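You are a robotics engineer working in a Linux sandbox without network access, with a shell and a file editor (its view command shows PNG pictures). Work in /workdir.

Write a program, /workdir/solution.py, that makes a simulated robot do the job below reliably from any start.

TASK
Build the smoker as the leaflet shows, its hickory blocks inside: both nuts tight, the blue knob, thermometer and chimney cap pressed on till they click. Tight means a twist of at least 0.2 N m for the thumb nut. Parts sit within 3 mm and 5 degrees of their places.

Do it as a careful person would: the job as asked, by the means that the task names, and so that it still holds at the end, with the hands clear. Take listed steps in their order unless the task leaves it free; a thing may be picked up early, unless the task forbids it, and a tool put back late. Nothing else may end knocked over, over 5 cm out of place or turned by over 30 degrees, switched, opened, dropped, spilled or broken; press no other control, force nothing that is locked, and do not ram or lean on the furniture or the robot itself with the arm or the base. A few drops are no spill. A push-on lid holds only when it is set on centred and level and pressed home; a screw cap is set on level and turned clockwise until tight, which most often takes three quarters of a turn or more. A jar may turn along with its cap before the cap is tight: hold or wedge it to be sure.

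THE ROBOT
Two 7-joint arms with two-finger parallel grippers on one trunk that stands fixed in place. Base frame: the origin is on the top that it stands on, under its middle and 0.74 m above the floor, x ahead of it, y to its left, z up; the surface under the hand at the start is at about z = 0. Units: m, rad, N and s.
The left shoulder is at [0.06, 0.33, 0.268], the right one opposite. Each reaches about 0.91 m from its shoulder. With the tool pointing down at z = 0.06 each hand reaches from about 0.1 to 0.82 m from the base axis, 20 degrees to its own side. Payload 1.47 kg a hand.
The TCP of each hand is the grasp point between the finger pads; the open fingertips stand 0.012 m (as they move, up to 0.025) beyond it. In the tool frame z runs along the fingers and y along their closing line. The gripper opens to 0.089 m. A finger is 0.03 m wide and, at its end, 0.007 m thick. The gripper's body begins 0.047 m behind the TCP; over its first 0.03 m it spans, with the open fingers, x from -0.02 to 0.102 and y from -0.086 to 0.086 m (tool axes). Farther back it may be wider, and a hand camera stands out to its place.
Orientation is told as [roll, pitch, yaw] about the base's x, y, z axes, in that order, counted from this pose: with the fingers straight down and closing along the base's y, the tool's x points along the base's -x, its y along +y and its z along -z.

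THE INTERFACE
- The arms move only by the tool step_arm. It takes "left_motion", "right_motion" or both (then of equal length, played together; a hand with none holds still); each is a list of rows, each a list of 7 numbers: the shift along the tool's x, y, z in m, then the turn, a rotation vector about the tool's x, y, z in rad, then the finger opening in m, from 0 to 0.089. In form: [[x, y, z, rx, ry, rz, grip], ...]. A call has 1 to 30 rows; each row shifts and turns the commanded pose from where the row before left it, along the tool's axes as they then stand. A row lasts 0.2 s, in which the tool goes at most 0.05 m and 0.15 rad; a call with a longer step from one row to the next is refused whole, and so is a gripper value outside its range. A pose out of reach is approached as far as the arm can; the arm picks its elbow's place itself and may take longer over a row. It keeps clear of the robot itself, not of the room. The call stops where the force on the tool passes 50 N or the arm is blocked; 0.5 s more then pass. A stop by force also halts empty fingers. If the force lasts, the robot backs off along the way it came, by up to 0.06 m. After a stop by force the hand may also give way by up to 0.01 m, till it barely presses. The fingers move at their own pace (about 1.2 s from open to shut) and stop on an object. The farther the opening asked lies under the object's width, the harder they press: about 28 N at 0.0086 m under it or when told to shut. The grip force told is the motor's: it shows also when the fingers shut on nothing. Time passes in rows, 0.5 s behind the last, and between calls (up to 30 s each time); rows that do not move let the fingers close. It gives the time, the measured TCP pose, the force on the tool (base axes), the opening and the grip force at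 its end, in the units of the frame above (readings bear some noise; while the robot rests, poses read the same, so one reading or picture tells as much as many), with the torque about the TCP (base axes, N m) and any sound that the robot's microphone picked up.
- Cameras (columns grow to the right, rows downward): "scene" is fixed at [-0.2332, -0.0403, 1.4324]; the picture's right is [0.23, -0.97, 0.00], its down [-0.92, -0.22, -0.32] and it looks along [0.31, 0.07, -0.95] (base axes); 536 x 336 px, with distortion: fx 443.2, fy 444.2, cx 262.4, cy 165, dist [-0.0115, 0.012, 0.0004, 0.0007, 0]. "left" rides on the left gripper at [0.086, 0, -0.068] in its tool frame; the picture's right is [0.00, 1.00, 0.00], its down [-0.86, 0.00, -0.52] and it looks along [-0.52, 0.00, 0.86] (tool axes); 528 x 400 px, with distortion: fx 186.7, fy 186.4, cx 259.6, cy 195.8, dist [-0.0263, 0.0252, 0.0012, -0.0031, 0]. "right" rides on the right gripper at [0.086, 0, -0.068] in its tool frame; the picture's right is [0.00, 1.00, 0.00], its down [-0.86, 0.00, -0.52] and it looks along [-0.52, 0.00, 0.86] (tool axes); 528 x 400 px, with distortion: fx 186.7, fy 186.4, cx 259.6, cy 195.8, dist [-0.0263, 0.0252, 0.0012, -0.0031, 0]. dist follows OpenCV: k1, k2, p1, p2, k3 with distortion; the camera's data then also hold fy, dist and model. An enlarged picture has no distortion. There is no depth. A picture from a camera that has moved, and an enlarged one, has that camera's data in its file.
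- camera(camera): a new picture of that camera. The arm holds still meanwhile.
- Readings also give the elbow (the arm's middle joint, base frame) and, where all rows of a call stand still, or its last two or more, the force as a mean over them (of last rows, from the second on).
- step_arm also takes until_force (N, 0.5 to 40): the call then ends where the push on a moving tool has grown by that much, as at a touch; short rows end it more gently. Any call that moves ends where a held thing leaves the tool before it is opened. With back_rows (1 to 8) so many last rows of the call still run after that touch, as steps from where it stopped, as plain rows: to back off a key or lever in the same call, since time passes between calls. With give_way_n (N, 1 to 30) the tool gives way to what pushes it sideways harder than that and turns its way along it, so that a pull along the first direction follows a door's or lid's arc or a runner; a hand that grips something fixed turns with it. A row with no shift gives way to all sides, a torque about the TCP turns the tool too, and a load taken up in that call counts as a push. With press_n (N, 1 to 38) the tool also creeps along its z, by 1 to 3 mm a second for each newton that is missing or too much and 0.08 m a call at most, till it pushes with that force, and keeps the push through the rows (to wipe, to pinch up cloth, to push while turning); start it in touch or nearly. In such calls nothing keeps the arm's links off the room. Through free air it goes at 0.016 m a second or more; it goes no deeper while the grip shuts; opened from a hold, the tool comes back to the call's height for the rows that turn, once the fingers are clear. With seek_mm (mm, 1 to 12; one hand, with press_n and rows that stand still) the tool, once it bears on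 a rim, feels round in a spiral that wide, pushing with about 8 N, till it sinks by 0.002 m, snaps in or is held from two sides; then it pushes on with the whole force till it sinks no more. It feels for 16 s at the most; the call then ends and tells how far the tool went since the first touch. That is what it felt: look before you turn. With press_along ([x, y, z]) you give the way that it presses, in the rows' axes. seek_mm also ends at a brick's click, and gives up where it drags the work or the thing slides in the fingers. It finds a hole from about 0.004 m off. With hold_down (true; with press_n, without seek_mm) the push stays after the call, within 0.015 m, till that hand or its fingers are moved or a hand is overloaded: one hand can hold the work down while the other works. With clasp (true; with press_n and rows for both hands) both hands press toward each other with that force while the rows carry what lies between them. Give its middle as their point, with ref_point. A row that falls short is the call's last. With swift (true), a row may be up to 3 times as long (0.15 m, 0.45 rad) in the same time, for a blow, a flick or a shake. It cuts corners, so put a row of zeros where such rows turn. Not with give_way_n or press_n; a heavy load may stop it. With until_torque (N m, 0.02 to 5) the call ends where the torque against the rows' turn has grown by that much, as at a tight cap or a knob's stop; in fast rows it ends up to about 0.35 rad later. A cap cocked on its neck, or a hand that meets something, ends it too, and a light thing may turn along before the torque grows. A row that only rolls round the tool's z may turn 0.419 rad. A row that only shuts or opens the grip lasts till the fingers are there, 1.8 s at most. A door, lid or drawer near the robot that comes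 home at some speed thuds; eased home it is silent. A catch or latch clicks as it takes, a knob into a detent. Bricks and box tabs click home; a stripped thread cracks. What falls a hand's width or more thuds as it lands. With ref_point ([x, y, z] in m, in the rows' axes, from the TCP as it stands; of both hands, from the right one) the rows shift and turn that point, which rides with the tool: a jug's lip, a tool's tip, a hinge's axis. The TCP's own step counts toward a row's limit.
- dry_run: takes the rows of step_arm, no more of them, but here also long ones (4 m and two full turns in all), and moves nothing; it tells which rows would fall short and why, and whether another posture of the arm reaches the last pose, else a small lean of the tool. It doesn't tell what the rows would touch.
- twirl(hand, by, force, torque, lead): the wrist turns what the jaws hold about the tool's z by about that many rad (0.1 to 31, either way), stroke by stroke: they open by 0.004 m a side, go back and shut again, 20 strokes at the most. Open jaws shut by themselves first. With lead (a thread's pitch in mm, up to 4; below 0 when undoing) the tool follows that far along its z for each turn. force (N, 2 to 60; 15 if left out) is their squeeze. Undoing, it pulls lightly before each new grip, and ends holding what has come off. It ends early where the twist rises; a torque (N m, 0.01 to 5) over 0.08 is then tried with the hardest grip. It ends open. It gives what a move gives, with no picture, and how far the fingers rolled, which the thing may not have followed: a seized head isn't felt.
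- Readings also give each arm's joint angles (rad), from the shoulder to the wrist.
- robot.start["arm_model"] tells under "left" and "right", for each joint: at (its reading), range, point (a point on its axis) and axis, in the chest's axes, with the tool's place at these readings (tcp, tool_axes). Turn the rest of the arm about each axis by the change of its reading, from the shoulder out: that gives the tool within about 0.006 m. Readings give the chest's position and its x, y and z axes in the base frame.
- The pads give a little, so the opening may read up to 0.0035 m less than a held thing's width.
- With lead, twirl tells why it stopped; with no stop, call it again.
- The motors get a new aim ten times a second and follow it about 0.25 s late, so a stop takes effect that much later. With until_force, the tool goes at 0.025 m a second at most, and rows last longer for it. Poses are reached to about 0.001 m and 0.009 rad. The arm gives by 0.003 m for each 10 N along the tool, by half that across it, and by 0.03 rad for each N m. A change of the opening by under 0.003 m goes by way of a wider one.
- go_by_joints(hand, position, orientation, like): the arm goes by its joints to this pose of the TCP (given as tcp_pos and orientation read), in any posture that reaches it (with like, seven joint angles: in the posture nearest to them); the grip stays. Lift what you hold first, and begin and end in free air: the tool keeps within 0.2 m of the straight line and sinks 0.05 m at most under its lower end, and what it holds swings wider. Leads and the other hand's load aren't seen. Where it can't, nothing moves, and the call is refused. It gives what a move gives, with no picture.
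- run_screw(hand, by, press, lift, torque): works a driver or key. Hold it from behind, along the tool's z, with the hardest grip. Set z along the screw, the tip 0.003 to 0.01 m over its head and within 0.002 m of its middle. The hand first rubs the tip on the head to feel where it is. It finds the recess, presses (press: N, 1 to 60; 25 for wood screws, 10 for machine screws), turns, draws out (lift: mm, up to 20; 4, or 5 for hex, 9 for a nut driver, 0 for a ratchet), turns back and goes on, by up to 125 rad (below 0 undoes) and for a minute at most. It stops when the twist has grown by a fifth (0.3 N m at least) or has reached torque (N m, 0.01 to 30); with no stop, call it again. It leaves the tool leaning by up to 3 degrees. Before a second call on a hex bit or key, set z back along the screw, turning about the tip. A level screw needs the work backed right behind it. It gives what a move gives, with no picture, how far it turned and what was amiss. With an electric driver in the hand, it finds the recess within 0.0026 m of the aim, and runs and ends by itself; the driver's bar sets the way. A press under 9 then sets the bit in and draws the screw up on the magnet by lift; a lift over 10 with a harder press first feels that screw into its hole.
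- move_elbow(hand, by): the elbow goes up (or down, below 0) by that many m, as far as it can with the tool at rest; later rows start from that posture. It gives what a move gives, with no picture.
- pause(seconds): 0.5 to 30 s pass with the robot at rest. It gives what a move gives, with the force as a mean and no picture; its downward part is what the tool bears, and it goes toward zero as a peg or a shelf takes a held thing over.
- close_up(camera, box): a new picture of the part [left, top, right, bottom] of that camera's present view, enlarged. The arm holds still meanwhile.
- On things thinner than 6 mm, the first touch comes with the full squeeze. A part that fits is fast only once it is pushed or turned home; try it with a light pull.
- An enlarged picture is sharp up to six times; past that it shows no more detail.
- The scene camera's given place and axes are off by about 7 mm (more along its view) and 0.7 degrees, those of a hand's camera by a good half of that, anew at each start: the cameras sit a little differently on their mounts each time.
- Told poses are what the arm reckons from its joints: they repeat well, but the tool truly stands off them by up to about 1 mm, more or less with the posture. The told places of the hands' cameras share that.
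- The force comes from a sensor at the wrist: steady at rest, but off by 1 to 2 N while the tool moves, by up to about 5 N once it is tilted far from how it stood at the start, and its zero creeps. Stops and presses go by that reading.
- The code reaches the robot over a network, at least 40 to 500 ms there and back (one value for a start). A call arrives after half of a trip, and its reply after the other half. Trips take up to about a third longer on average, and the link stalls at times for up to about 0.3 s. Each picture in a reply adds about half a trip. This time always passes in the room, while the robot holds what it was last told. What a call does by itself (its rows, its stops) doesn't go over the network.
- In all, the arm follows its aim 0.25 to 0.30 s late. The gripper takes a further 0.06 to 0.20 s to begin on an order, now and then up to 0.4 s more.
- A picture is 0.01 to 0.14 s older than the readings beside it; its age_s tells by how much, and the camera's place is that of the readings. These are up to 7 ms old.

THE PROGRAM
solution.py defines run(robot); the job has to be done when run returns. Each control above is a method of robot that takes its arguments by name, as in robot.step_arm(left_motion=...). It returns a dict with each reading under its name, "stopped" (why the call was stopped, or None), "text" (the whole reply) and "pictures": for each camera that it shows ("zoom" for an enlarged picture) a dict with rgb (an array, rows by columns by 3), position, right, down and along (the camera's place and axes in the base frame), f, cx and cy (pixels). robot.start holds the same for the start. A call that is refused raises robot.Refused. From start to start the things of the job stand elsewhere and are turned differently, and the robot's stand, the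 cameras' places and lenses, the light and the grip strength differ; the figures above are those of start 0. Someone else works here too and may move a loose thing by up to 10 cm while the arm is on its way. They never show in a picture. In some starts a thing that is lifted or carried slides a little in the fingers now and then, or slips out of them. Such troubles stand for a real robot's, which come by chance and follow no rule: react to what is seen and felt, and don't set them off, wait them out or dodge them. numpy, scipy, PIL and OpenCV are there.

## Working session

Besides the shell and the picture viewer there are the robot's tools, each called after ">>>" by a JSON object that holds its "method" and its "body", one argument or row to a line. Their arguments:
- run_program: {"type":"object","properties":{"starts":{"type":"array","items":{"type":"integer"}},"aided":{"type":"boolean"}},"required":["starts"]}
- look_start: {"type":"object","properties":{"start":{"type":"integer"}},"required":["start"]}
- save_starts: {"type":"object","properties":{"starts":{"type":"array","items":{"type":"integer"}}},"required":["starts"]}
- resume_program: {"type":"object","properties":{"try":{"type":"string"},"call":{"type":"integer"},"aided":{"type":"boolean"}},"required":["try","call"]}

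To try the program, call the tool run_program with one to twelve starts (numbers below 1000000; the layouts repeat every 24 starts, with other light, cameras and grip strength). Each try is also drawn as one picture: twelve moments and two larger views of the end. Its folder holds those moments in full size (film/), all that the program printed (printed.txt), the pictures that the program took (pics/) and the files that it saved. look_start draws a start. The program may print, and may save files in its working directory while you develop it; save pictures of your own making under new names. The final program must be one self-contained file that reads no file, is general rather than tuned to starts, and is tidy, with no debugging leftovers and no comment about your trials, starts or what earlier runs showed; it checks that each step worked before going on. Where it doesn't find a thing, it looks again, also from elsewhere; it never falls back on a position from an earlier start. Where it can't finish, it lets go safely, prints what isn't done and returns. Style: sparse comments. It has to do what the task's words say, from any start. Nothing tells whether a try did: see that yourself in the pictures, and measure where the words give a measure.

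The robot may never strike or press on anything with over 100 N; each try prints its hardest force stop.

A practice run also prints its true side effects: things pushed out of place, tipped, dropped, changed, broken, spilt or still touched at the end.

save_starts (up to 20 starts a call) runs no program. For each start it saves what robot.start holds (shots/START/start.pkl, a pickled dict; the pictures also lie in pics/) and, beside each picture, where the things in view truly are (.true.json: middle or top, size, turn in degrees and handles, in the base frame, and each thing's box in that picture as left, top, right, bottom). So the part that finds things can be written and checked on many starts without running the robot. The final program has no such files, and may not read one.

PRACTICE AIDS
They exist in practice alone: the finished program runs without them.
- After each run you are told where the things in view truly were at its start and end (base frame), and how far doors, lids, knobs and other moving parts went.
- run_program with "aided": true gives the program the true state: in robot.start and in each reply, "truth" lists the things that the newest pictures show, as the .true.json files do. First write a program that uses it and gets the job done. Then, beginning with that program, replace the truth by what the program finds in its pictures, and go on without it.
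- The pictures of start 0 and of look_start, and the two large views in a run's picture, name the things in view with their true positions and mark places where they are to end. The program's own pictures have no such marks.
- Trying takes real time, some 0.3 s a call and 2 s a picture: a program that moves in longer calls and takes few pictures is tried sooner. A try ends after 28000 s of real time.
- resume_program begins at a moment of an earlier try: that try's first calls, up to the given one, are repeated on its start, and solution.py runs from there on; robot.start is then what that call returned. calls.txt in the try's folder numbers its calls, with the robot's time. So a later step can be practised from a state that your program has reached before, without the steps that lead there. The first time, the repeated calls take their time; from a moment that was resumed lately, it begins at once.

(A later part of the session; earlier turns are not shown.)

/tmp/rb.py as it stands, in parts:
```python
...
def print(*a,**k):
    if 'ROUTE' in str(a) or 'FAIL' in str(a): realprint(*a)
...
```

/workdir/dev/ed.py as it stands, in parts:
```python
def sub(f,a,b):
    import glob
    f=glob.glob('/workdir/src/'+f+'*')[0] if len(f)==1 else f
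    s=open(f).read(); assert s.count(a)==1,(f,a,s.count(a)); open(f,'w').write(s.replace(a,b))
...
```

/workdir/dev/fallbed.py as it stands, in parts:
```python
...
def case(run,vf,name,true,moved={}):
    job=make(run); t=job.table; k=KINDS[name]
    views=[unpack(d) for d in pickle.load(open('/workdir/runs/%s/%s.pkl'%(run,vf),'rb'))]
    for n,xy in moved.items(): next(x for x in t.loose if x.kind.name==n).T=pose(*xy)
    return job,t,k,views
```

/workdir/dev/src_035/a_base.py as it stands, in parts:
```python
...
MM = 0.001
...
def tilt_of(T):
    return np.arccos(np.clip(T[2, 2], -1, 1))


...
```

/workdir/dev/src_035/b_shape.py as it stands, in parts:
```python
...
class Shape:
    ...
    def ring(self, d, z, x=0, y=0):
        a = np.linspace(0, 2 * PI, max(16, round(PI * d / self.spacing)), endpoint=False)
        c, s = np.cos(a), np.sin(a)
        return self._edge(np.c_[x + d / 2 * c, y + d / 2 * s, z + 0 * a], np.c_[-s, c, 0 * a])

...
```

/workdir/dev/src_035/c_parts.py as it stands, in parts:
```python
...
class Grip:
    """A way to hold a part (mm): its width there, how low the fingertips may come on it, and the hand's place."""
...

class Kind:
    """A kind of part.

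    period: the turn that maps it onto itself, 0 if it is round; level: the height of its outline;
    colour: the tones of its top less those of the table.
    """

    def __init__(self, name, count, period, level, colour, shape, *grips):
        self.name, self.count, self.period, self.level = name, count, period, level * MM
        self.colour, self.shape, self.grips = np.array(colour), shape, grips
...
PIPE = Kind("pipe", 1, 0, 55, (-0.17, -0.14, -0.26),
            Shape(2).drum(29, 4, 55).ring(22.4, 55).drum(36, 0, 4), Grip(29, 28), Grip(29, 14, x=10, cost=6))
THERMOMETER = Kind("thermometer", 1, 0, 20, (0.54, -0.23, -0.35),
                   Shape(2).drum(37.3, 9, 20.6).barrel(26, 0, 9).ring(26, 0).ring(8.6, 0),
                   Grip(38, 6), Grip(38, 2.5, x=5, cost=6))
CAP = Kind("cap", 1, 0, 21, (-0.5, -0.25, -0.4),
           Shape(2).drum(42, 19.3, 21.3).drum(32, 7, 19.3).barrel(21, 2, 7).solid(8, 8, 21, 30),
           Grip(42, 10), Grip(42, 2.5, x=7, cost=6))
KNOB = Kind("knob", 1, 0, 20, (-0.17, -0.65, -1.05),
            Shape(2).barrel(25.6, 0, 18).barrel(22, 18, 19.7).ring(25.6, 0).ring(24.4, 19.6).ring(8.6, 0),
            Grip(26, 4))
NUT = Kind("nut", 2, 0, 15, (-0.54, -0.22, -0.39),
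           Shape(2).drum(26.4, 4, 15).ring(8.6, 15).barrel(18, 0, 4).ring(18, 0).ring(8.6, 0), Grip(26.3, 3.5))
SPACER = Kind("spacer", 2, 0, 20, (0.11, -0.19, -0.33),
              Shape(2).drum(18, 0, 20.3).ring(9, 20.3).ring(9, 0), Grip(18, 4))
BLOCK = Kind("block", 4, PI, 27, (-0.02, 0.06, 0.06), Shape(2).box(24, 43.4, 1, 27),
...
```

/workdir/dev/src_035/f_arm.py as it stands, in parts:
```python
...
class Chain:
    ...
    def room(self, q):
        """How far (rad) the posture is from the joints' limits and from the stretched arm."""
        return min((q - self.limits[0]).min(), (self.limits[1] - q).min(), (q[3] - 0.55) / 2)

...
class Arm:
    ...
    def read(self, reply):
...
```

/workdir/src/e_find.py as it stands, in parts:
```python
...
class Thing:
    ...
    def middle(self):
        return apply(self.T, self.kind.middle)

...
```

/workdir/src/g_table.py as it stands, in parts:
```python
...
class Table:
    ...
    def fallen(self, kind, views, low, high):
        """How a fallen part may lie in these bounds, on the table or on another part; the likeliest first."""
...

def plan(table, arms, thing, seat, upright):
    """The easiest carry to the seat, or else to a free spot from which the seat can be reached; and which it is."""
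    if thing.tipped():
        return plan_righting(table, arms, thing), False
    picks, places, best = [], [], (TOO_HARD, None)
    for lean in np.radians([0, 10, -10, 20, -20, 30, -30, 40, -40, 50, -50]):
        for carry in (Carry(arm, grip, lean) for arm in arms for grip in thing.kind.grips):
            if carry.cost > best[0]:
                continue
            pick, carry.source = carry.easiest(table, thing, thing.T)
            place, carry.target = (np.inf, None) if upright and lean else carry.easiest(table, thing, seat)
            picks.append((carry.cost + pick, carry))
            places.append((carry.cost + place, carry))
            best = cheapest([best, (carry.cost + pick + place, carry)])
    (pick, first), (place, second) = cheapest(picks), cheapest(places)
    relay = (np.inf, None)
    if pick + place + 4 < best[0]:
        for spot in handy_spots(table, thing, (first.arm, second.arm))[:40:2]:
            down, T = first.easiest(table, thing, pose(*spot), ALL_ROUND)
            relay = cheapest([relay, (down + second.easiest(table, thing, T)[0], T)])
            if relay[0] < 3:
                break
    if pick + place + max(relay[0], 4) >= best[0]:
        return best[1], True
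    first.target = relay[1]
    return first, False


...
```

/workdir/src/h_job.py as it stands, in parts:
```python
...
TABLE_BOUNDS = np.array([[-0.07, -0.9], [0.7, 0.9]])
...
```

```bash
cd /workdir && cat src/e_find.py; sed -n 1,70p src/d_view.py; cat dev/fallbed.py dev/planbed.py dev/env.py dev/ed.py
```

```text
# ---------------------------------------------------------------- searching the table

LYING = level_moves(3 * MM, 0.1)
ASKEW = np.diag([3 * MM, 3 * MM, 2 * MM, 0.05, 0.05, 0.1])
BLURS = (1, 0.5, 0.25, 0.15)
# Shiny parts mirror their surroundings, so an odd colour says little against them.
SHINY = (PIPE, SPACER)
MIRROR_DOUBT = 0.25
# A thin-walled shape fits nearly as well a wall's thickness aside.
WALL_ASIDE = [pose(*step) for step in 3.5 * MM * np.r_[np.eye(2), -np.eye(2)]]


class Chart:
    """A grid of 1 mm cells over a part of the table (rows along x), onto which pictures are laid."""

    def __init__(self, views, low, high, floor=0.0, vacant=None):
        self.views, self.low, self.floor, self.vacant = views, np.array(low), floor, vacant
        self.size = (np.ceil((np.array(high) - low) / MM / 6) * 6).astype(int)
        self.maps = {}

    def laid(self, view, z):
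        """The view's tones on the plane at this height, the cells they cover, and how much each counts."""
        coarse = self.low + (np.moveaxis(np.indices(self.size // 6), 0, -1) * 6 + 2.5) * MM
        points = np.dstack([coarse, np.full(coarse.shape[:2], z)]).reshape(-1, 3)
        weight = view.plain.shows(points) * ((view.T[2, 3] - z) / norm(points - view.T[:3, 3])) ** 4
        weight = cv2.erode(weight.reshape(coarse.shape[:2]).astype(np.float32), np.ones((3, 3)))
        weight[weight > 0] *= view.shows(points[weight.ravel() > 0])
        column, row, wide, tall = 6 * np.array(cv2.boundingRect(np.uint8(weight > 0)))
        if not wide:
            return None
        K = np.array([[view.f[0], 0, view.centre[0]], [0, view.f[1], view.centre[1]], [0, 0, 1]])
        plane = np.array([[0, MM, self.low[0] + row * MM], [MM, 0, self.low[1] + column * MM], [0, 0, z], [0, 0, 1]])
        soft = cv2.GaussianBlur(view.tone, (0, 0), max(0.01, 0.4 * (view.f[0] * MM / abs(view.T[2, 3] - z) - 1)))
        tones, mask = (cv2.warpPerspective(picture, K @ inv(view.T)[:3] @ plane, (int(wide), int(tall)), None,
                                           cv2.INTER_LINEAR | cv2.WARP_INVERSE_MAP, cv2.BORDER_REPLICATE)
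                       for picture in (soft, view.mask))
        cells = np.s_[row:row + tall, column:column + wide]
        return tones, mask, cells, cv2.resize(weight, None, fx=6, fy=6)[cells]

    def edges(self, z):
        """Edge strength and (doubled) direction at this height, as complex numbers."""
        if z not in self.maps:
            total, count = np.zeros(self.size, np.complex64), np.full(self.size, 0.02, np.float32)
            for tones, mask, cells, weight in filter(None, (self.laid(view, z) for view in self.views)):
                gx, gy = (cv2.Scharr(tones, -1, *order, scale=1 / 32) for order in ((0, 1), (1, 0)))
                ones = np.ones((1, 3), np.float32)
                double = cv2.transform(gx * gx - gy * gy, ones) + 2j * cv2.transform(gx * gy, ones)
                total[cells] += mask * weight * double / (abs(double) + 0.025 ** 2)
                count[cells] += weight
            self.maps[z] = total / count
        return self.maps[z]

    def candidates(self, kind, number, rest=UPRIGHT):
        """The poses at which the kind's outline fits best."""
        cell = 3 if kind.radius > 0.09 else 2 if kind.radius > 0.04 else 1
        points, tangents = kind.outline(rest)
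        radius, bearings = norm(points[:, :2]).max(), np.arctan2(tangents[:, 1], tangents[:, 0])
        edges = self.edges(round(self.floor + points[:, 2].mean(), 3))
        edges = edges.reshape(len(edges) // cell, cell, -1, cell).mean((1, 3))
        size = [fft.next_fast_len(n + int(radius / MM / cell)) for n in edges.shape]
        spectrum = ndimage.fourier_gaussian(fft.fft2(edges, size), 0.5)
        sweep = 2 * PI if abs(rest[2, 2]) < 0.99 else min(kind.period, PI)
        best, turns = np.full(edges.shape, -1, np.float32), np.zeros(edges.shape)
        for yaw in np.linspace(0, sweep, 1 + int(sweep * radius / MM / cell / 1.5), endpoint=False):
            spots = np.rint(-apply(pose(yaw=yaw), points)[:, :2] / MM / cell).astype(int)
            stencil = np.zeros(size, np.complex64)
            np.add.at(stencil, tuple(spots.T), -np.exp(-2j * (bearings + yaw)) / len(points))
            score = fft.ifft2(fft.fft2(stencil) * spectrum).real[:len(edges), :edges.shape[1]]
            turns[score > best] = yaw
            best = np.maximum(best, score)
        peaks = best == ndimage.maximum_filter(best, 9)
        places = np.insert(self.low + ((np.argwhere(peaks) + 0.5) * cell - 0.5) * MM, 2, self.floor, axis=1)
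        scores, turns = best[peaks] * (self.vacant(places) if self.vacant else 1), turns[peaks]
        return [(scores[k], pose(*places[k], turns[k]) @ rest) for k in np.argsort(-scores)[:number] if scores[k] > 0]

    def sightings(self, kind, rest=UPRIGHT):
        """Things of this kind that may be there, each with a score."""
        found, utmost = [], MIRROR_DOUBT if self.vacant and kind in SHINY else np.inf
        for score, T in self.candidates(kind, 40 if kind in (BLOCK, BAR) else 10, rest):
            views = [view for view in self.views if view.shows(apply(T, kind.face)).mean() > 0.6]
            views = sorted(views, key=lambda view: apart(view.T, T))[:4]
            if views and (doubt := min(off_colour(kind, T, views), utmost)) < 0.6:
                T = right_way_round(kind, T, views)
                found.append((score + support(kind.shape, T, views) - doubt, Thing(kind, T)))
        return found


class Thing:
    def __init__(self, kind, T):
        self.kind, self.shape, self.T = kind, kind.shape, T

    def middle(self):
        return apply(self.T, self.kind.middle)

    def tipped(self):
        return tilt_of(self.T) > 0.6

    def covers(self, other):
        points = apply(inv(self.T) @ other.T, 0.85 * other.shape.points)
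        return (self.shape.heights(points[:, :2]) > 0).any()

    def meets(self, other):
        near = apart(self.T, other.T) < self.kind.radius + other.kind.radius
        return near and (self.covers(other) or other.covers(self))


def both_ways(kind, T):
    return [T, T @ pose(yaw=PI)] if kind.period > PI else [T]


def right_way_round(kind, T, views):
    def merit(fit):
        tab = apply(fit, VENT_TAB)
        bare = np.concatenate([view.wooden(tab[None])[0][view.shows(tab, [(kind.shape, fit)])] for view in views])
        return support(kind.shape, fit, views, blur=0.7 * MM) - 0.15 * (kind is FIREBOX) * bare.sum() / (len(bare) + 1)

    return max((settle(kind.shape, way, views, LYING, blurs=(1.2, 0.6)) for way in both_ways(kind, T)), key=merit)


def slipped(thing, pads, views):
    """The best fit among the poses that a part can take by sliding down and swinging between the pads."""
    def play(T, down, aside, swing):
        axis = pads[:3, 1]
        return [[0, 0, down, 0, 0, 0], [aside * axis[1], -aside * axis[0], 0, 0, 0, 0],
                swing * np.r_[np.cross(axis, (T - pads)[:3, 3]), axis]]

    shape, fits = thing.shape, [thing.T]
    for drop in np.arange(0.004, min(shape.top(), 0.04), 0.014):
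        for swing in (0, -0.4, 0.4):
            T = raised(pads @ twist([0, 0, 0, 0, swing, 0]) @ inv(pads) @ thing.T, -drop)
            T = scan(shape, T, views, play(T, 10 * MM, 2.5 * MM, 0.22))
            fits.append(scan(shape, T, views, play(T, 3 * MM, MM, 0.06)))
    fits = [settle(shape, T, views, play(T, MM, 0.1 * MM, 0.03)) for T in fits]
    return max(fits, key=lambda T: evidence(shape, T, views) * (1 - 0.4 * norm(untwist(inv(thing.T) @ T)[3:])))


def wood_tone(views):
    tones = np.vstack([view.tone[::8, ::8].reshape(-1, 3) for view in views])
    wood = np.median(tones[tones[:, 2] >= np.median(tones[:, 2])], 0)
    for _ in range(5):
        wood = np.median(tones[np.argsort(norm((tones - wood)[:, 1:]))[:len(tones) // 3]], 0)
    return wood


def off_hue(kind, T, views):
    core = apply(T, (kind.face if kind.large else kind.middle + 0.5 * (kind.shape.points - kind.middle)))
    hues = [view.tones(view.project(core[seen])[0][None])[0] - view.wood
            for view in views if (seen := view.shows(core)).any()]
    if not hues:
        return np.inf
    hue = np.median(np.vstack(hues), 0)[1:]
    mirrored = norm(hue) + 0.08 if kind is PIPE else np.inf
    return 0.1 * (min(norm(hue - kind.colour[1:]), mirrored) / (0.08 + 0.2 * norm(kind.colour[1:]))) ** 2


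def off_colour(kind, T, views):
    """How unlike this kind of part the colours at that place are; on the bare table, also those around it."""
    if tilt_of(T) > 0.1 or T[2, 3] > 1.5 * MM:
        return off_hue(kind, T, views)
    turn, radius = np.arange(48) * 2.4, kind.radius + np.linspace(8, 30, 48) * MM
    around = np.c_[radius * np.cos(turn), radius * np.sin(turn), 0 * turn]
    colours = []
    for view in views:
        spots = [points[view.shows(points, [(kind.shape, T)])] for points in (apply(T, kind.face), apply(T, around))]
        if len(spots[0]) > 1 and len(spots[1]) > 4:
            face, ground = (view.tones(view.project(points)[0][None])[0] - view.wood for points in spots)
            ground = np.median(ground[np.argsort(norm(ground[:, 1:]))[:len(ground) // 2]], 0)
            colours.append(np.r_[np.median(face, 0) - ground - kind.colour, ground[1:]])
    hue = 0.08 + 0.2 * norm(kind.colour[1:])
    weight = 0.04 if kind.large else 0.1
    return weight * norm(np.median(colours, 0) / [0.25, hue, hue, 0.12, 0.12]) ** 2 if colours else np.inf

# ---------------------------------------------------------------- fitting shapes to pictures

class View:
    """A picture without distortion, its camera's pose, and the things (shape, pose) that hide parts of it."""

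    def __init__(self, picture, T, blinds=(), wood=None):
        self.f = np.array([picture["f"], picture.get("fy", picture["f"])])
        self.centre = np.array([picture["cx"], picture["cy"]]) - PIXEL_SHIFT
        self.T, self.blinds, self.wood = T, list(blinds), wood
        self.rgb = np.ascontiguousarray(picture["rgb"], np.uint8)
        self.size = np.array(self.rgb.shape[1::-1])
        self.mask, self.plain = np.ones(self.rgb.shape[:2], np.float32), self
        # Brightness, redness and yellowness, on a log scale so that exposure drops out of differences.
        mix = np.float32([[0.33, 0.34, 0.33], [1.2, -1.2, 0], [0.5, 0.5, -1]])
        self.tone = cv2.GaussianBlur(np.log(self.rgb + np.float32(DARK)) @ mix.T, (0, 0), 0.6)

    def project(self, points):
        q = apply(inv(self.T), points)
        depth = np.maximum(q[..., 2], 1e-3)
        return q[..., :2] / depth[..., None] * self.f + self.centre, depth

    def shows(self, points, others=()):
        uv, _ = self.project(points)
        seen = ((uv > 2) & (uv < self.size - 3)).all(1)
        for shape, T in [*self.blinds, *others]:
            back = inv(T)
            seen[seen] = ~shape.hides(apply(back, points[seen]), apply(back, self.T[:3, 3]))
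        return seen

    def beyond(self, solids):
        """This view for seeking anything but these solids: they hide what is behind, and their edges are masked."""
        view = copy(self)
        view.blinds, view.mask, view.plain = self.blinds + solids, self.mask.copy(), self
        for shape, T in solids:
            points, tangents = shape.edges_from(apply(inv(T), self.T[:3, 3]))
            ends = [self.project(apply(T, points + side * shape.spacing * MM * tangents))[0] for side in (-0.5, 0.5)]
            cv2.polylines(view.mask, np.int32(np.rint(np.stack(ends, 1)))[view.shows(apply(T, points))], False, 0, 3)
        return view

    def tones(self, uv):
        return cv2.remap(self.tone, uv.astype(np.float32), None, cv2.INTER_LINEAR, borderMode=cv2.BORDER_REPLICATE)

    def wooden(self, points):
        """Which points have the hue of the table, which fades in the shade."""
        tones = self.tones(self.project(points)[0])
        fading = (1 - DARK / np.exp(tones[..., :1])) / (1 - DARK / np.exp(self.wood[0]))
        return norm(tones[..., 1:] - self.wood[1:] * fading) < 0.17


class Traces:
    """For each visible edge point of a shape, the picture's edges that cross its normal nearby."""

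    def __init__(self, view, shape, T, reach, others=()):
        points, tangents = shape.edges_from(apply(inv(T), view.T[:3, 3]))
        uv, depth = view.project(apply(T, points))
        along = (view.project(apply(T, points + tangents * 1e-4))[0] - uv) / 1e-4
        scale = view.f[0] / depth
        keep = view.shows(apply(T, points), others) & (norm(along) > 0.25 * scale)
        self.view, self.points, self.scale = view, points[keep], scale[keep]
        if not keep.any():
            return
        uv, along = uv[keep], along[keep] / norm(along[keep])[:, None]
        self.normals = along[:, ::-1] * [1, -1]
        zoom = np.median(self.scale)
        steps = np.arange(-int(reach * zoom) - 5, int(reach * zoom) + 6)
        lines = uv[:, None] + steps[:, None] * self.normals[:, None]
        spread = np.clip(0.3 * MM * zoom, 0.6, 1.5)
        profile = sum(view.tones(lines + k * spread * along[:, None]) for k in range(-2, 3)) / 5
        blur = np.clip(0.15 * MM * zoom, 0.6, 1.4)
__name__='x'
exec(open('/workdir/dev/planbed.py').read())
def case(run,vf,name,true,moved={}):
    job=make(run); t=job.table; k=KINDS[name]
    views=[unpack(d) for d in pickle.load(open('/workdir/runs/%s/%s.pkl'%(run,vf),'rb'))]
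    for n,xy in moved.items(): next(x for x in t.loose if x.kind.name==n).T=pose(*xy)
    return job,t,k,views
exec(open('/workdir/dev/env.py').read())
def log(*a): print('     ',*[np.round(x,1) if isinstance(x,np.ndarray) else round(x,2) if isinstance(x,float) else x for x in a])
def make(run):
    first=pickle.load(open('/workdir/runs/%s/first.pkl'%run,'rb')); s=pickle.load(open('/workdir/runs/%s/state00.pkl'%run,'rb'))
    job=Job.__new__(Job); job.arms=[]
    for side in ('right','left'):
        a=Arm.__new__(Arm); a.side=side; a.outward=1 if side=='left' else -1; a.chain=Chain(first['arm_model'][side],pose(z=0.268)); a.setbacks=[]; a.load=None; a.width=0.05; a.calibrated=True
        a.aim=pose(0.46,0.33*a.outward,0.32,PI)@DOWN; a.q=a.chain.solve(a.aim); job.arms.append(a)
    t=job.table=Table(job.arms); t.loose=[Thing(KINDS[n],T) for n,T in s['loose']]; t.smoker=[Thing(KINDS[n],T) for n,T in s['smoker']]
    if 1: t.map_out([unpack(d) for d in pickle.load(open('/workdir/runs/%s/survey.pkl'%run,'rb'))])
    else: t.hills,t.elbow_room=s['hills'],s['room']
    return job
def go(job,a,T):
    job.route(a,T); a.aim=T; a.q=a.chain.solve(T)
if __name__=='__main__':
  for run in sys.argv[1:]:
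    job=make(run); t=job.table; print('==',run,int(run.split('start')[1])%24); t0=time.time()
    for step in STEPS:
        base=next(x for x in t.smoker if x.kind is step.base)
        for k in range(4):
            th=job.next_part(step.kind,base)
            try: c,direct=plan(t,job.arms,th,base.T@step.seat,step.fastening=='thread')
            except Trouble as e: print('  FAIL',e,th.T[:2,3]); break
            if not c: print('  FAIL no carry',run,th.kind.name,th.T[:2,3]); break
            a=c.arm; s1,s2=c.strain(t,th,c.source),c.strain(t,th,c.target); pil=a.chain.off_pillars(c.source@c.tool)
            if s1>5 or s2>7 or not direct or c.grip.cost or abs(c.lean)>0.6 or pil<0.008: print('  ',th.kind.name,th.T[:2,3].round(3).tolist(),a.side,'lean',round(np.degrees(c.lean)),'gc',c.grip.cost,'direct' if direct else 'RELAY',round(s1,1),round(s2,1),'pillar',round(pil/MM),'' if direct else (c.target[:2,3]-[0,t.smoker[0].T[1,3]]))
            try:
                a.width=c.grip.width; go(job,a,backed(c.source@c.tool,0.07)); a.load=th; a.hold=inv(c.tool); S=c.source@c.tool; a.aim=job.way_up(a,S,S[2,3]+0.03); a.q=a.chain.solve(a.aim); apart(a.aim,S)>0.001 and print("      aslant",th.kind.name,(a.aim-S)[:2,3]/MM,round(a.chain.off_pillars(a.aim)/MM))
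                go(job,a,job.over(a,c.target)); a.load=None; a.aim=raised(c.target@c.tool,0.07); a.q=a.chain.solve(a.aim) if a.chain.solve(a.aim) is not None else a.q
            except Exception as e: print('  ROUTE',th.kind.name,repr(e)); a.load=None
            th.T=c.target
            if direct: break
        th.T=base.T@step.seat; t.loose.remove(th); t.smoker.append(th)
    print('   %.0f s'%(time.time()-t0),flush=True)
import glob,sys,pickle,time
from PIL import Image
for _f in sorted(glob.glob('/workdir/src/*.py'))+['/workdir/dev/hooks.py']: exec(compile(open(_f).read(),_f,'exec'))
_g=open('/workdir/dev/geo.py').read()
exec(_g[_g.index('def joint'):])
def unpack(d):
    bl=[]
    for b,dr,T in d['blinds']:
        s=Shape(); s.boxes,s.drums=b,dr; bl.append((s,T))
    return View(dict(rgb=d['rgb'],f=d['f'][0],fy=d['f'][1],cx=d['centre'][0]+.5,cy=d['centre'][1]+.5),d['T'],bl,d['wood'])
KINDS={k.name:k for k in KIT}
def tile(rows,f='/tmp/o.png'):
    rows=[np.hstack(r) for r in rows if len(r)]; w=max(r.shape[1] for r in rows)
    Image.fromarray(np.vstack([np.pad(r,((0,0),(0,w-r.shape[1]),(0,0))) for r in rows])).save(f)
def sub(f,a,b):
    import glob
    f=glob.glob('/workdir/src/'+f+'*')[0] if len(f)==1 else f
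    s=open(f).read(); assert s.count(a)==1,(f,a,s.count(a)); open(f,'w').write(s.replace(a,b))
def between(f,a,b,new):
    import glob
    f=glob.glob('/workdir/src/'+f+'*')[0] if len(f)==1 else f
    s=open(f).read(); assert s.count(a)==1,(f,a,s.count(a)); i=s.index(a); j=s.index(b,i+1) if b else len(s); open(f,'w').write(s[:i]+new+s[j:])
```

```bash
cd /workdir && ls runs/035_start168 | grep -v '^fit' | tr '\n' ' '; echo; ls runs/035_start176 | grep -v '^fit' | tr '\n' ' '; echo; ls runs/035_start181 | grep -v '^fit' | tr '\n' ' '; cat dev/hooks.py | head -150; head -20 src/a_base.py
```

```text
calls.txt close072_spacer.jpg close072_spacer.pkl close080_spacer.jpg close080_spacer.pkl close081_spacer.jpg close081_spacer.pkl close082_spacer.jpg close082_spacer.pkl close084_spacer.jpg close084_spacer.pkl close085_spacer.jpg close085_spacer.pkl close086_spacer.jpg close086_spacer.pkl close088_spacer.jpg close088_spacer.pkl close089_spacer.jpg close089_spacer.pkl close090_spacer.jpg close090_spacer.pkl film film.png first.pkl log.txt pics printed.txt solution.py state00.pkl state01.pkl state02.pkl state03.pkl state04.pkl state05.pkl state06.pkl state07.pkl state08.pkl state09.pkl state10.pkl state11.pkl state12.pkl survey.pkl views001.jpg views001.pkl views070.jpg views070.pkl views071.jpg views071.pkl views079.jpg views079.pkl views083.jpg views083.pkl views087.jpg views087.pkl 
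calls.txt close022_block.jpg close022_block.pkl close032_block.jpg close032_block.pkl close033_block.jpg close033_block.pkl close040_block.jpg close040_block.pkl close041_block.jpg close041_block.pkl close072_grate.jpg close072_grate.pkl close094_spacer.jpg close094_spacer.pkl close096_spacer.jpg close096_spacer.pkl close099_spacer.jpg close099_spacer.pkl close101_spacer.jpg close101_spacer.pkl close102_spacer.jpg close102_spacer.pkl close104_spacer.jpg close104_spacer.pkl film film.png first.pkl log.txt pics printed.txt solution.py state00.pkl state01.pkl state02.pkl state03.pkl state04.pkl state05.pkl state06.pkl state07.pkl state08.pkl state09.pkl state10.pkl state11.pkl state12.pkl survey.pkl views001.jpg views001.pkl views002.jpg views002.pkl views021.jpg views021.pkl views031.jpg views031.pkl views039.jpg views039.pkl views071.jpg views071.pkl views095.jpg views095.pkl views097.jpg views097.pkl views098.jpg views098.pkl views100.jpg views100.pkl views103.jpg views103.pkl 
calls.txt close072_spacer.jpg close072_spacer.pkl close074_spacer.jpg close074_spacer.pkl close076_spacer.jpg close076_spacer.pkl close078_spacer.jpg close078_spacer.pkl close080_spacer.jpg close080_spacer.pkl close082_spacer.jpg close082_spacer.pkl close084_spacer.jpg close084_spacer.pkl close086_spacer.jpg close086_spacer.pkl close088_spacer.jpg close088_spacer.pkl close090_spacer.jpg close090_spacer.pkl film film.png first.pkl log.txt pics printed.txt solution.py state00.pkl state01.pkl state02.pkl state03.pkl state04.pkl state05.pkl state06.pkl state07.pkl state08.pkl state09.pkl state10.pkl state11.pkl survey.pkl views071.jpg views071.pkl views073.jpg views073.pkl views075.jpg views075.pkl views077.jpg views077.pkl views079.jpg views079.pkl views081.jpg views081.pkl views083.jpg views083.pkl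 views085.jpg views085.pkl views087.jpg views087.pkl views089.jpg views089.pkl 

import pickle, time, os, re
from PIL import Image
np.set_printoptions(suppress=True, linewidth=250, precision=2)
DEV = dict(n=0, calls=0, t=0.0, t0=time.time(), job=None)
OPT = eval(open('/workdir/dev/opt.txt').read())
def log(*a):
    print('[%d %.0f %.0f]' % (DEV['calls'], DEV['t'], time.time() - DEV['t0']), *[np.round(x, 1) if isinstance(x, np.ndarray) and abs(x).max(initial=0) > 2 else round(float(x), 3) if isinstance(x, (float, np.floating)) else x for x in a], file=open('log.txt', 'a'))
def said(arm):
    return [l.replace("the force on the tool changed by as much as was asked; the commanded pose now lies on the row's line, as far along as the tool got", 'F') for l in arm.text.split('\n') if l and not l.startswith(('left', 'right', 'chest', 'time', 'head pan'))]
class Counting:
    def __init__(s, r): s.r = r; s.start = r.start; s.Refused = r.Refused
    def __getattr__(s, n):
        def f(**k):
            DEV['calls'] += 1
            r = getattr(s.r, n)(**k); DEV['t'] = r.get('time_s', DEV['t'])
            if n in ('step_arm', 'go_by_joints') and (re.search('thud|crack|slid|left the', r['text']) or r['stopped'] and not ('until_force' in k or 'press_n' in k)): log('NOTE', [l for l in r['text'].split('\n') if l and not l.startswith(('left', 'right', 'chest', 'time', 'head pan'))])
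            return r
        return f
def overlay(v, items, scale=1):
    im = v.rgb.copy()
    for shape, T in items:
        for t in trace([v], shape, T, 0.001):
            uv = v.project(apply(T, t.points))[0]; n = t.matches(T, 0.00035)[1]
            for q, k in zip(uv, n): cv2.circle(im, (int(q[0] * 16), int(q[1] * 16)), 16, (0, 255, 0) if k > 0.4 else (255, 0, 255), -1, cv2.LINE_AA, 4)
    return im
def pack(v): return dict(rgb=v.rgb, f=v.f, centre=v.centre, T=v.T, wood=v.wood, blinds=[(s.boxes, s.drums, T) for s, T in v.blinds])
def log_route(job, arm, best, points):
    c = arm.chain; Ts = [c.forward(q)[0] for q in best[2]]
    r = np.array([min(job.table.gaps(apply(T, points), arm.load, 0.03).min() for T in Ts), min(job.table.over_hills(np.vstack([apply(T, points), c.underside(q)])).min() for T, q in zip(Ts, best[2])), min(map(c.off_pillars, Ts)), min(map(c.off_other_arm, best[2]))])
    if (r < [0.012, -0.035, 0, 0.01]).any(): log('route gap/hills/pillar/other', arm.side, r / MM, best[0], len(best[1]))
def log_views(views):
    DEV['n'] += 1
    pickle.dump([pack(v) for v in views], open('views%03d.pkl' % DEV['n'], 'wb'))
    if views: Image.fromarray(np.hstack([v.rgb for v in views])).save('views%03d.jpg' % DEV['n'], quality=90)
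def log_refusal(arm, T, refusal):
    log('REFUSED', arm.side, refusal, 'from', untwist(arm.T @ DOWN) / MM, 'to', untwist(T @ DOWN) / MM, [a.q.round(2).tolist() for a in DEV['job'].arms], arm.chain.solve(T).round(2).tolist())
def log_fit(tag, thing, T, views, *more):
    DEV['n'] += 1; name = 'fit%03d_%s_%s' % (DEV['n'], tag, thing.kind.name.replace(' ', '_'))
    log(' ', name, untwist(inv(thing.T) @ T) / MM, 'sup', support(thing.shape, T, views), *(more or ('col', off_colour(thing.kind, T, views))))
    Image.fromarray(overlay(views[-1], [(thing.shape, T)])).save(name + '.jpg', quality=90)
    pickle.dump(dict(views=[pack(v) for v in views], T0=thing.T, T=T, kind=thing.kind.name, arms=[(a.side, a.T, a.width, a.hold if a.load else None) for a in DEV['job'].arms]), open(name + '.pkl', 'wb'))
def log_search(job, sightings):
    things = job.table.loose + job.table.smoker
    log('search', ' '.join('%s %.2f' % (t.kind.name, s) for s, t in sightings if t in things), '| rest', ' '.join('%s %.2f' % (t.kind.name, s) for s, t in sorted(sightings, key=lambda x: -x[0]) if t not in things and s > 0.7 and not any(o.covers(t) or t.covers(o) for o in things)), '| missing', [k.name for k in job.table.missing()])
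def log_fallen(found):
    log('fallen', ' | '.join('%.2f (%.0f %.0f %.0f) %.0f' % (s, *t.middle() / MM, np.degrees(tilt_of(t.T))) for s, t in sorted(found, key=lambda x: -x[0])[:6]))
def log_close(thing, fits, T, views):
    DEV['n'] += 1; name = 'close%03d_%s' % (DEV['n'], thing.kind.name.replace(' ', '_'))
    log('CLOSE', name, apply(T, thing.kind.middle) / MM, 'tilt', np.degrees(tilt_of(T)), 'sup', support(thing.shape, T, views), 'hue', off_hue(thing.kind, T, views), len(views), [(round(np.degrees(tilt_of(f))), round(evidence(thing.shape, f, views))) for f in fits])
    if views: Image.fromarray(np.hstack([overlay(v, [(thing.shape, T)]) for v in views])).save(name + '.jpg', quality=90)
    pickle.dump(dict(views=[pack(v) for v in views], T0=thing.T, T=T, fits=fits, kind=thing.kind.name), open(name + '.pkl', 'wb'))
def drop_hook(job, arm, at_seat=False):
    n = len(job.table.smoker) - 1; d = OPT.get('drop', {}).get(n)
    if not d or (d[0] == 'seat') != at_seat: return
    del OPT['drop'][n]
    if at_seat: arm.glide(pose(*d[1:]) @ arm.aim)
    else:
        x, y, z, lean = d
        if x is None: x, y = handy_spots(job.table, arm.load, [arm])[0]
        c = Carry(arm, arm.carry.grip, lean); T = c.easiest(job.table, arm.load, pose(x, y, z), ALL_ROUND)[1]
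        job.travel(arm, T @ c.tool)
    arm.fingers(arm.carry.opening); arm.fingers(0); log('EV dropped', arm.T[:3, 3] / MM); job.went(arm)
def log_explored(job, views):
    pickle.dump([pack(v) for v in views], open('survey.pkl', 'wb'))
def log_plan(job, thing, c, direct):
    log('PLAN', thing.kind.name, thing.T[:2, 3].round(3).tolist(), c.arm.side, 'lean', round(np.degrees(c.lean)), 'w', c.grip.width, 'direct' if direct else 'RELAY', c.strain(job.table, thing, c.source), c.strain(job.table, thing, c.target))
def step_hook(job):
    t = job.table; n = len(t.smoker) - 1
    pickle.dump(dict(calls=DEV['calls'], loose=[(x.kind.name, x.T) for x in t.loose], smoker=[(x.kind.name, x.T) for x in t.smoker], hills=t.hills, bare=t.bare,
                     arms=[{k: getattr(a, k) for k in ('aim', 'opening', 'shift', 'correction', 'mount', 'wood', 'calibrated')} for a in job.arms]), open('state%02d.pkl' % n, 'wb'))
    log('STEP', n)
    if 'drill' in OPT: drill(job)
    if n >= OPT.get('stop', 99): raise SystemExit
def drill(job):
    for name, z, lean in OPT['drill']:
        kind = next(k for k in KIT if k.name == name); step = Step(kind, FIREBOX, 0, 0, 100); base = job.table.smoker[0]; state = []
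        log('DRILL', name, z, lean)
        def fit(carry, thing, base, step):
            if state: return log('DRILL upright', name, untwist(thing.T) / MM, [k.name for k in job.table.missing()])
            OPT['drop'] = {len(job.table.smoker) - 1: (None, None, z, lean)}
            try: job.pick(carry, thing)
            finally: state.extend([1] * (not OPT['drop'])); OPT['drop'] = {}
        job.fit = fit
        for a in job.arms: a.setbacks.clear()
        try:
            if not any(job.attempt(job.next_part(kind, base), base, step) for _ in range(7)): log('DRILL FAILED', name)
        except Trouble as e: log('DRILL FAILED', e)
    raise SystemExit
def start_hook(job):
    DEV['job'] = job
    job.robot = Counting(job.robot)
    for a in job.arms: a.robot = job.robot
    if job.robot.start.get('time_s', 1) > 0.5:
        s = pickle.load(open(OPT['state'], 'rb')); K = {k.name: k for k in KIT}; t = job.table
        t.loose = [Thing(K[n], T) for n, T in s['loose']]; t.smoker = [Thing(K[n], T) for n, T in s['smoker']]; t.bare = s['bare'].reshape(t.hills.shape); t.map_out([])
        for a, d in zip(job.arms, s['arms']): a.__dict__.update(d)
        job.explore = lambda: None; DEV['calls'] += s['calls'] + 1
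    return job
plain_run = run
def run(robot):
    if robot.start.get('time_s', 1) > 0.5:
        first = pickle.load(open(os.path.dirname(OPT['state']) + '/first.pkl', 'rb'))
        robot.start = {**robot.pause(seconds=0.5), 'arm_model': first['arm_model'], 'pictures': first['pictures']}
    pickle.dump({k: robot.start[k] for k in ('arm_model', 'pictures')}, open('first.pkl', 'wb'))
    try: plain_run(robot)
    except SystemExit: pass
    except Exception:
        import traceback; log('CRASH', traceback.format_exc()); print('crashed')
"""Builds the tabletop smoker of the leaflet with two arms and their hand cameras."""
from copy import copy
from functools import lru_cache
from itertools import product

import cv2
import numpy as np
from scipy import fft, ndimage
from scipy.optimize import least_squares
from scipy.spatial.transform import Rotation

MM = 0.001
PI = np.pi
PIXEL_SHIFT = 0.5
DARK = 25
WIDEST = 0.089
DOWN = np.diag([-1.0, 1, -1, 1])
UPRIGHT = np.eye(4)
```

```bash
cd /workdir && cat > /tmp/t1.py <<'E'
exec(open('/workdir/dev/fallbed.py').read())
def log_fallen(found): pass
def load(job,run,n):
    s=pickle.load(open('/workdir/runs/%s/state%02d.pkl'%(run,n),'rb')); t=job.table
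    t.loose=[Thing(KINDS[n],T) for n,T in s['loose']]; t.smoker=[Thing(KINDS[n],T) for n,T in s['smoker']]
for run,st,vfs,true in (('035_start168',11,['views070','views071','views079'],(0.195,0.011)),('035_start176',12,['views095','views097','views098'],(0.383,0.303))):
    for vf in vfs:
        job,t,k,views=case(run,vf,'spacer',true); load(job,run,st)
        t.loose=[x for x in t.loose if x.kind is not k]
        t0=time.time(); true=np.array(true)
        b=np.clip(t.smoker[0].T[:2,3]+[[-.25],[.25]],*TABLE_BOUNDS) if len(views)<5 else TABLE_BOUNDS
        g=t.fallen(k,views,*b)
        print(run,vf,len(views),'%.1fs'%(time.time()-t0),[(np.round((x.middle()[:2]-true)/MM).tolist(),round(tilt_of(x.T),1)) for x in g[:8]])
E
python3 /tmp/t1.py
```

```text
035_start168 views070 3 6.7s [([-112.0, 216.0], np.float64(0.0)), ([1.0, 0.0], np.float64(1.6)), ([-3.0, 21.0], np.float64(1.6)), ([-118.0, 222.0], np.float64(1.6)), ([6.0, 3.0], np.float64(1.6))]
035_start168 views071 3 7.1s [([-111.0, 216.0], np.float64(0.0)), ([3.0, 0.0], np.float64(1.6)), ([-4.0, -0.0], np.float64(1.6)), ([-117.0, 221.0], np.float64(1.6)), ([48.0, 7.0], np.float64(0.0))]
035_start168 views079 14 16.6s [([1.0, 0.0], np.float64(1.6)), ([118.0, -600.0], np.float64(1.6)), ([23.0, -601.0], np.float64(1.6)), ([110.0, 53.0], np.float64(1.6)), ([45.0, -595.0], np.float64(1.6)), ([139.0, -595.0], np.float64(1.6)), ([39.0, -571.0], np.float64(1.6)), ([28.0, -576.0], np.float64(1.6))]
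035_start176 views095 3 7.8s [([-1.0, -0.0], np.float64(0.0))]
035_start176 views097 2 6.1s [([47.0, 108.0], np.float64(1.6)), ([-88.0, 58.0], np.float64(1.6))]
035_start176 views098 15 13.2s [([-1.0, 0.0], np.float64(0.0)), ([-83.0, -585.0], np.float64(1.6)), ([-23.0, 103.0], np.float64(1.6)), ([-123.0, 102.0], np.float64(1.6))]
```

```bash
cd /workdir && cat > /tmp/e1.py <<'E'
exec(open('dev/ed.py').read())
sub('c','''class Kind:
''','''def round_grips(width, floor, low, aside):
    """A centred grip, and two off the middle for a part that stands where the hand has little room."""
    return Grip(width, floor), *(Grip(width, low, x=x, cost=6) for x in (aside, -aside))


class Kind:
''')
sub('c','Grip(29, 28), Grip(29, 14, x=10, cost=6))','*round_grips(29, 28, 14, 10))')
sub('c','Grip(38, 6), Grip(38, 2.5, x=5, cost=6))','*round_grips(38, 6, 2.5, 5))')
sub('c','Grip(42, 10), Grip(42, 2.5, x=7, cost=6))','*round_grips(42, 10, 2.5, 7))')
sub('c','Grip(26, 4))','*round_grips(26, 4, 3, 7))')
sub('c','.ring(8.6, 0), Grip(26.3, 3.5))','.ring(8.6, 0),\n           *round_grips(26.3, 3.5, 2.5, 7))')
sub('c','Grip(18, 4))','*round_grips(18, 4, 3, 8))')
sub('g','(np.inf, None) if upright and lean else','(np.inf, None) if centred and carry.cost else')
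sub('g','def plan(table, arms, thing, seat, upright):','def plan(table, arms, thing, seat, centred):')
E
python3 /tmp/e1.py; sed -n 1,110p src/f_arm.py; grep -n "def gaps" -A12 src/b_shape.py
```

```text
# ---------------------------------------------------------------- the arms

MOUNT = twist([0.0865, 0, -0.068, -0.4255, -0.4255, 1.5285])
PILLAR = Shape().barrel(128, 0, 12).barrel(96, 0, 320).solid(70, 60, 0, 45, x=-75)
SHORT = "it fell short"
MAST = (Shape().barrel(120, 0, 1500), pose(x=-0.075))


def tip_depth(width):
    return np.sqrt(0.055 ** 2 - (width / 2 - 0.008) ** 2) - 0.0294


@lru_cache(maxsize=None)
def gripper(width_mm):
    """The gripper's shape in the tool frame, and points on it."""
    s, tip, half = Shape(), tip_depth(width_mm * MM) / MM, width_mm / 2
    for side in (-1, 1):
        for across, thick, start, end in ((31, 7.5, 0, 40), (16, 14, 8, 40), (30, 20, 40, 55), (30, 36, 50, 65),
                                          (30, 53, 60, 85)):
            s.solid(across, thick, tip - end, tip - start, y=side * (half + thick / 2))
    s.solid(50, 104, -100, -47, x=5).solid(76, 104, -190, -100).solid(25, 34, -122, -82, x=-45)
    camera = Shape().solid(38, 32, -100, -62, x=91).solid(35, 32, -125, -90, x=55)
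    return s, np.vstack([s.skin(), camera.skin()])


class Chain:
    """An arm's kinematics."""

    def __init__(self, model, chest):
        self.rest, self.limits = np.array(model["at"]), np.array(model["range"]).T
        self.points = apply(chest, model["point"])
        axes = np.array(model["axis"]) @ chest[:3, :3].T
        self.axes = axes / norm(axes)[:, None]
        self.tool = chest @ twist([*model["tcp"], *Rotation.from_matrix(np.transpose(model["tool_axes"])).as_rotvec()])
        self.shoulder = self.points[0]

    def forward(self, q):
        """The tool's pose, and the points and axes of the joints."""
        T, points, axes = np.eye(4), [], []
        for point, axis, angle in zip(self.points, self.axes, q - self.rest):
            points.append(apply(T, point))
            axes.append(T[:3, :3] @ axis)
            turn = twist([0, 0, 0, *(axis * angle)])
            turn[:3, 3] = point - turn[:3, :3] @ point
            T = T @ turn
        return T @ self.tool, np.array(points), np.array(axes)

    def solve(self, T):
        """The posture that reaches this pose with the elbow straight up, or None."""
        wrist = apply(T, [0, 0, -0.25]) - self.shoulder
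        bearing, sense = np.arctan2(wrist[1], wrist[0]), self.axes[0, 2]
        if norm(wrist) > 0.74:
            return None
        q = np.array([sense * bearing, 0, 0, 2, 0, 1.2, wrap(sense * (bearing - yaw_of(T)))])
        for _ in range(25):
            now, points, axes = self.forward(q)
            error = np.r_[T[:3, 3] - now[:3, 3], cv2.Rodrigues(T[:3, :3] @ now[:3, :3].T)[0].ravel()]
            if norm(error) < 2e-4:
                q[6] = wrap(q[6])
                return q if self.room(q) > 0.03 else None
            J = np.delete(np.c_[np.cross(axes, now[:3, 3] - points), axes].T, 2, 1)
            step = np.linalg.solve(J.T @ J + 1e-5 * np.eye(6), J.T @ error)
            q += np.insert(step, 2, 0) / max(1, 2 * abs(step).max())
        return None

    def eased(self, T):
        """The pose moved to where the hand has room to turn: at half reach, and not far round to the side."""
        bearing = np.arctan2(*(T[:2, 3] - self.shoulder[:2])[::-1])
        easy = np.clip(bearing, -1.0, 1.0)
        return pose(*self.shoulder[:2], 0, easy) @ pose(0.36, yaw=-bearing) @ pose(*-T[:2, 3]) @ T

    def room(self, q):
        """How far (rad) the posture is from the joints' limits and from the stretched arm."""
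        return min((q - self.limits[0]).min(), (self.limits[1] - q).min(), (q[3] - 0.55) / 2)

    def off_pillars(self, T):
        """How far the hand is from the zones that the robot keeps free around its pillars and its trunk."""
        hand = apply(T, [[0, 0.044, -0.004], [0, -0.044, -0.004], [0.08, 0, -0.072]])
        beside = np.c_[hand[:, 0] - self.shoulder[0], abs(hand[:, 1]) - abs(self.shoulder[1]), hand[:, 2]]
        return np.min([norm(beside[:, :2]) - 0.096, norm(beside - [0.007, 0, 0.064]) - 0.102,
                       norm(hand - [0, 0, 0.048]) - 0.073])

    def off_other_arm(self, q):
        """Roughly how far the forearm and the hand are from the zone kept free around the other shoulder."""
        bones = self.bones(q)
        away = norm(bones[:, :2] - self.shoulder[:2] * [1, -1])
        return min(away[:16].min() - 0.175, away[16:][bones[16:, 2] > 0.11].min(initial=1) - 0.145)

    def bones(self, q):
        """Points along the arm, from near the elbow to the fingers and the camera."""
        T, points, _ = self.forward(q)
        stops = [(points[1] + points[3]) / 2, points[3], points[5], points[6], T[:3, 3], apply(T, MOUNT[:3, 3])]
        return np.vstack([np.linspace(a, b, 5) for a, b in zip(stops, stops[1:])])

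    def underside(self, q):
        """Points under and ahead of the forearm and the wrist."""
        bones = self.bones(q)[7:15]
        return np.vstack([bones + [0, 0, -0.06], bones + [0.05, 0, -0.035]])


class Arm:
    def __init__(self, robot, side):
        self.robot, self.side, self.outward = robot, side, 1 if side == "left" else -1
        chest = pose(*robot.start["chest position"])
        chest[:3, :3] = np.transpose(robot.start["chest axes"])
        self.chain = Chain(robot.start["arm_model"][side], chest)
        self.lens = robot.start["pictures"][side]
        self.heard = ""
83:    def gaps(self, points):
84-        """Each point's distance from the solids and from all that lies under them; below 0 inside."""
85-        out = np.maximum(self.boxes[:, 0, :2] - points[:, None, :2], points[:, None, :2] - self.boxes[:, 1, :2])
86-        beside = np.c_[norm(np.maximum(out, 0)) + np.minimum(out.max(-1), 0),
87-                       norm(points[:, None, :2] - self.drums[:, :2]) - self.drums[:, 2]]
88-        above = points[:, 2:] - np.r_[self.boxes[:, 1, 2], self.drums[:, 4]]
89-        return (np.hypot(np.maximum(beside, 0), np.maximum(above, 0)) + np.minimum(np.maximum(beside, above), 0)).min(1)
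90-
91-    def skin(self):
92-        """Points spread over the faces of the boxes and the rims of the drums, and the edge points."""
93-        points, turn = [self.points], np.arange(12) * PI / 6
94-        for low, high in self.boxes:
95-            counts = np.clip((high - low) / (7 * MM), 1, 7).astype(int) + 1
```

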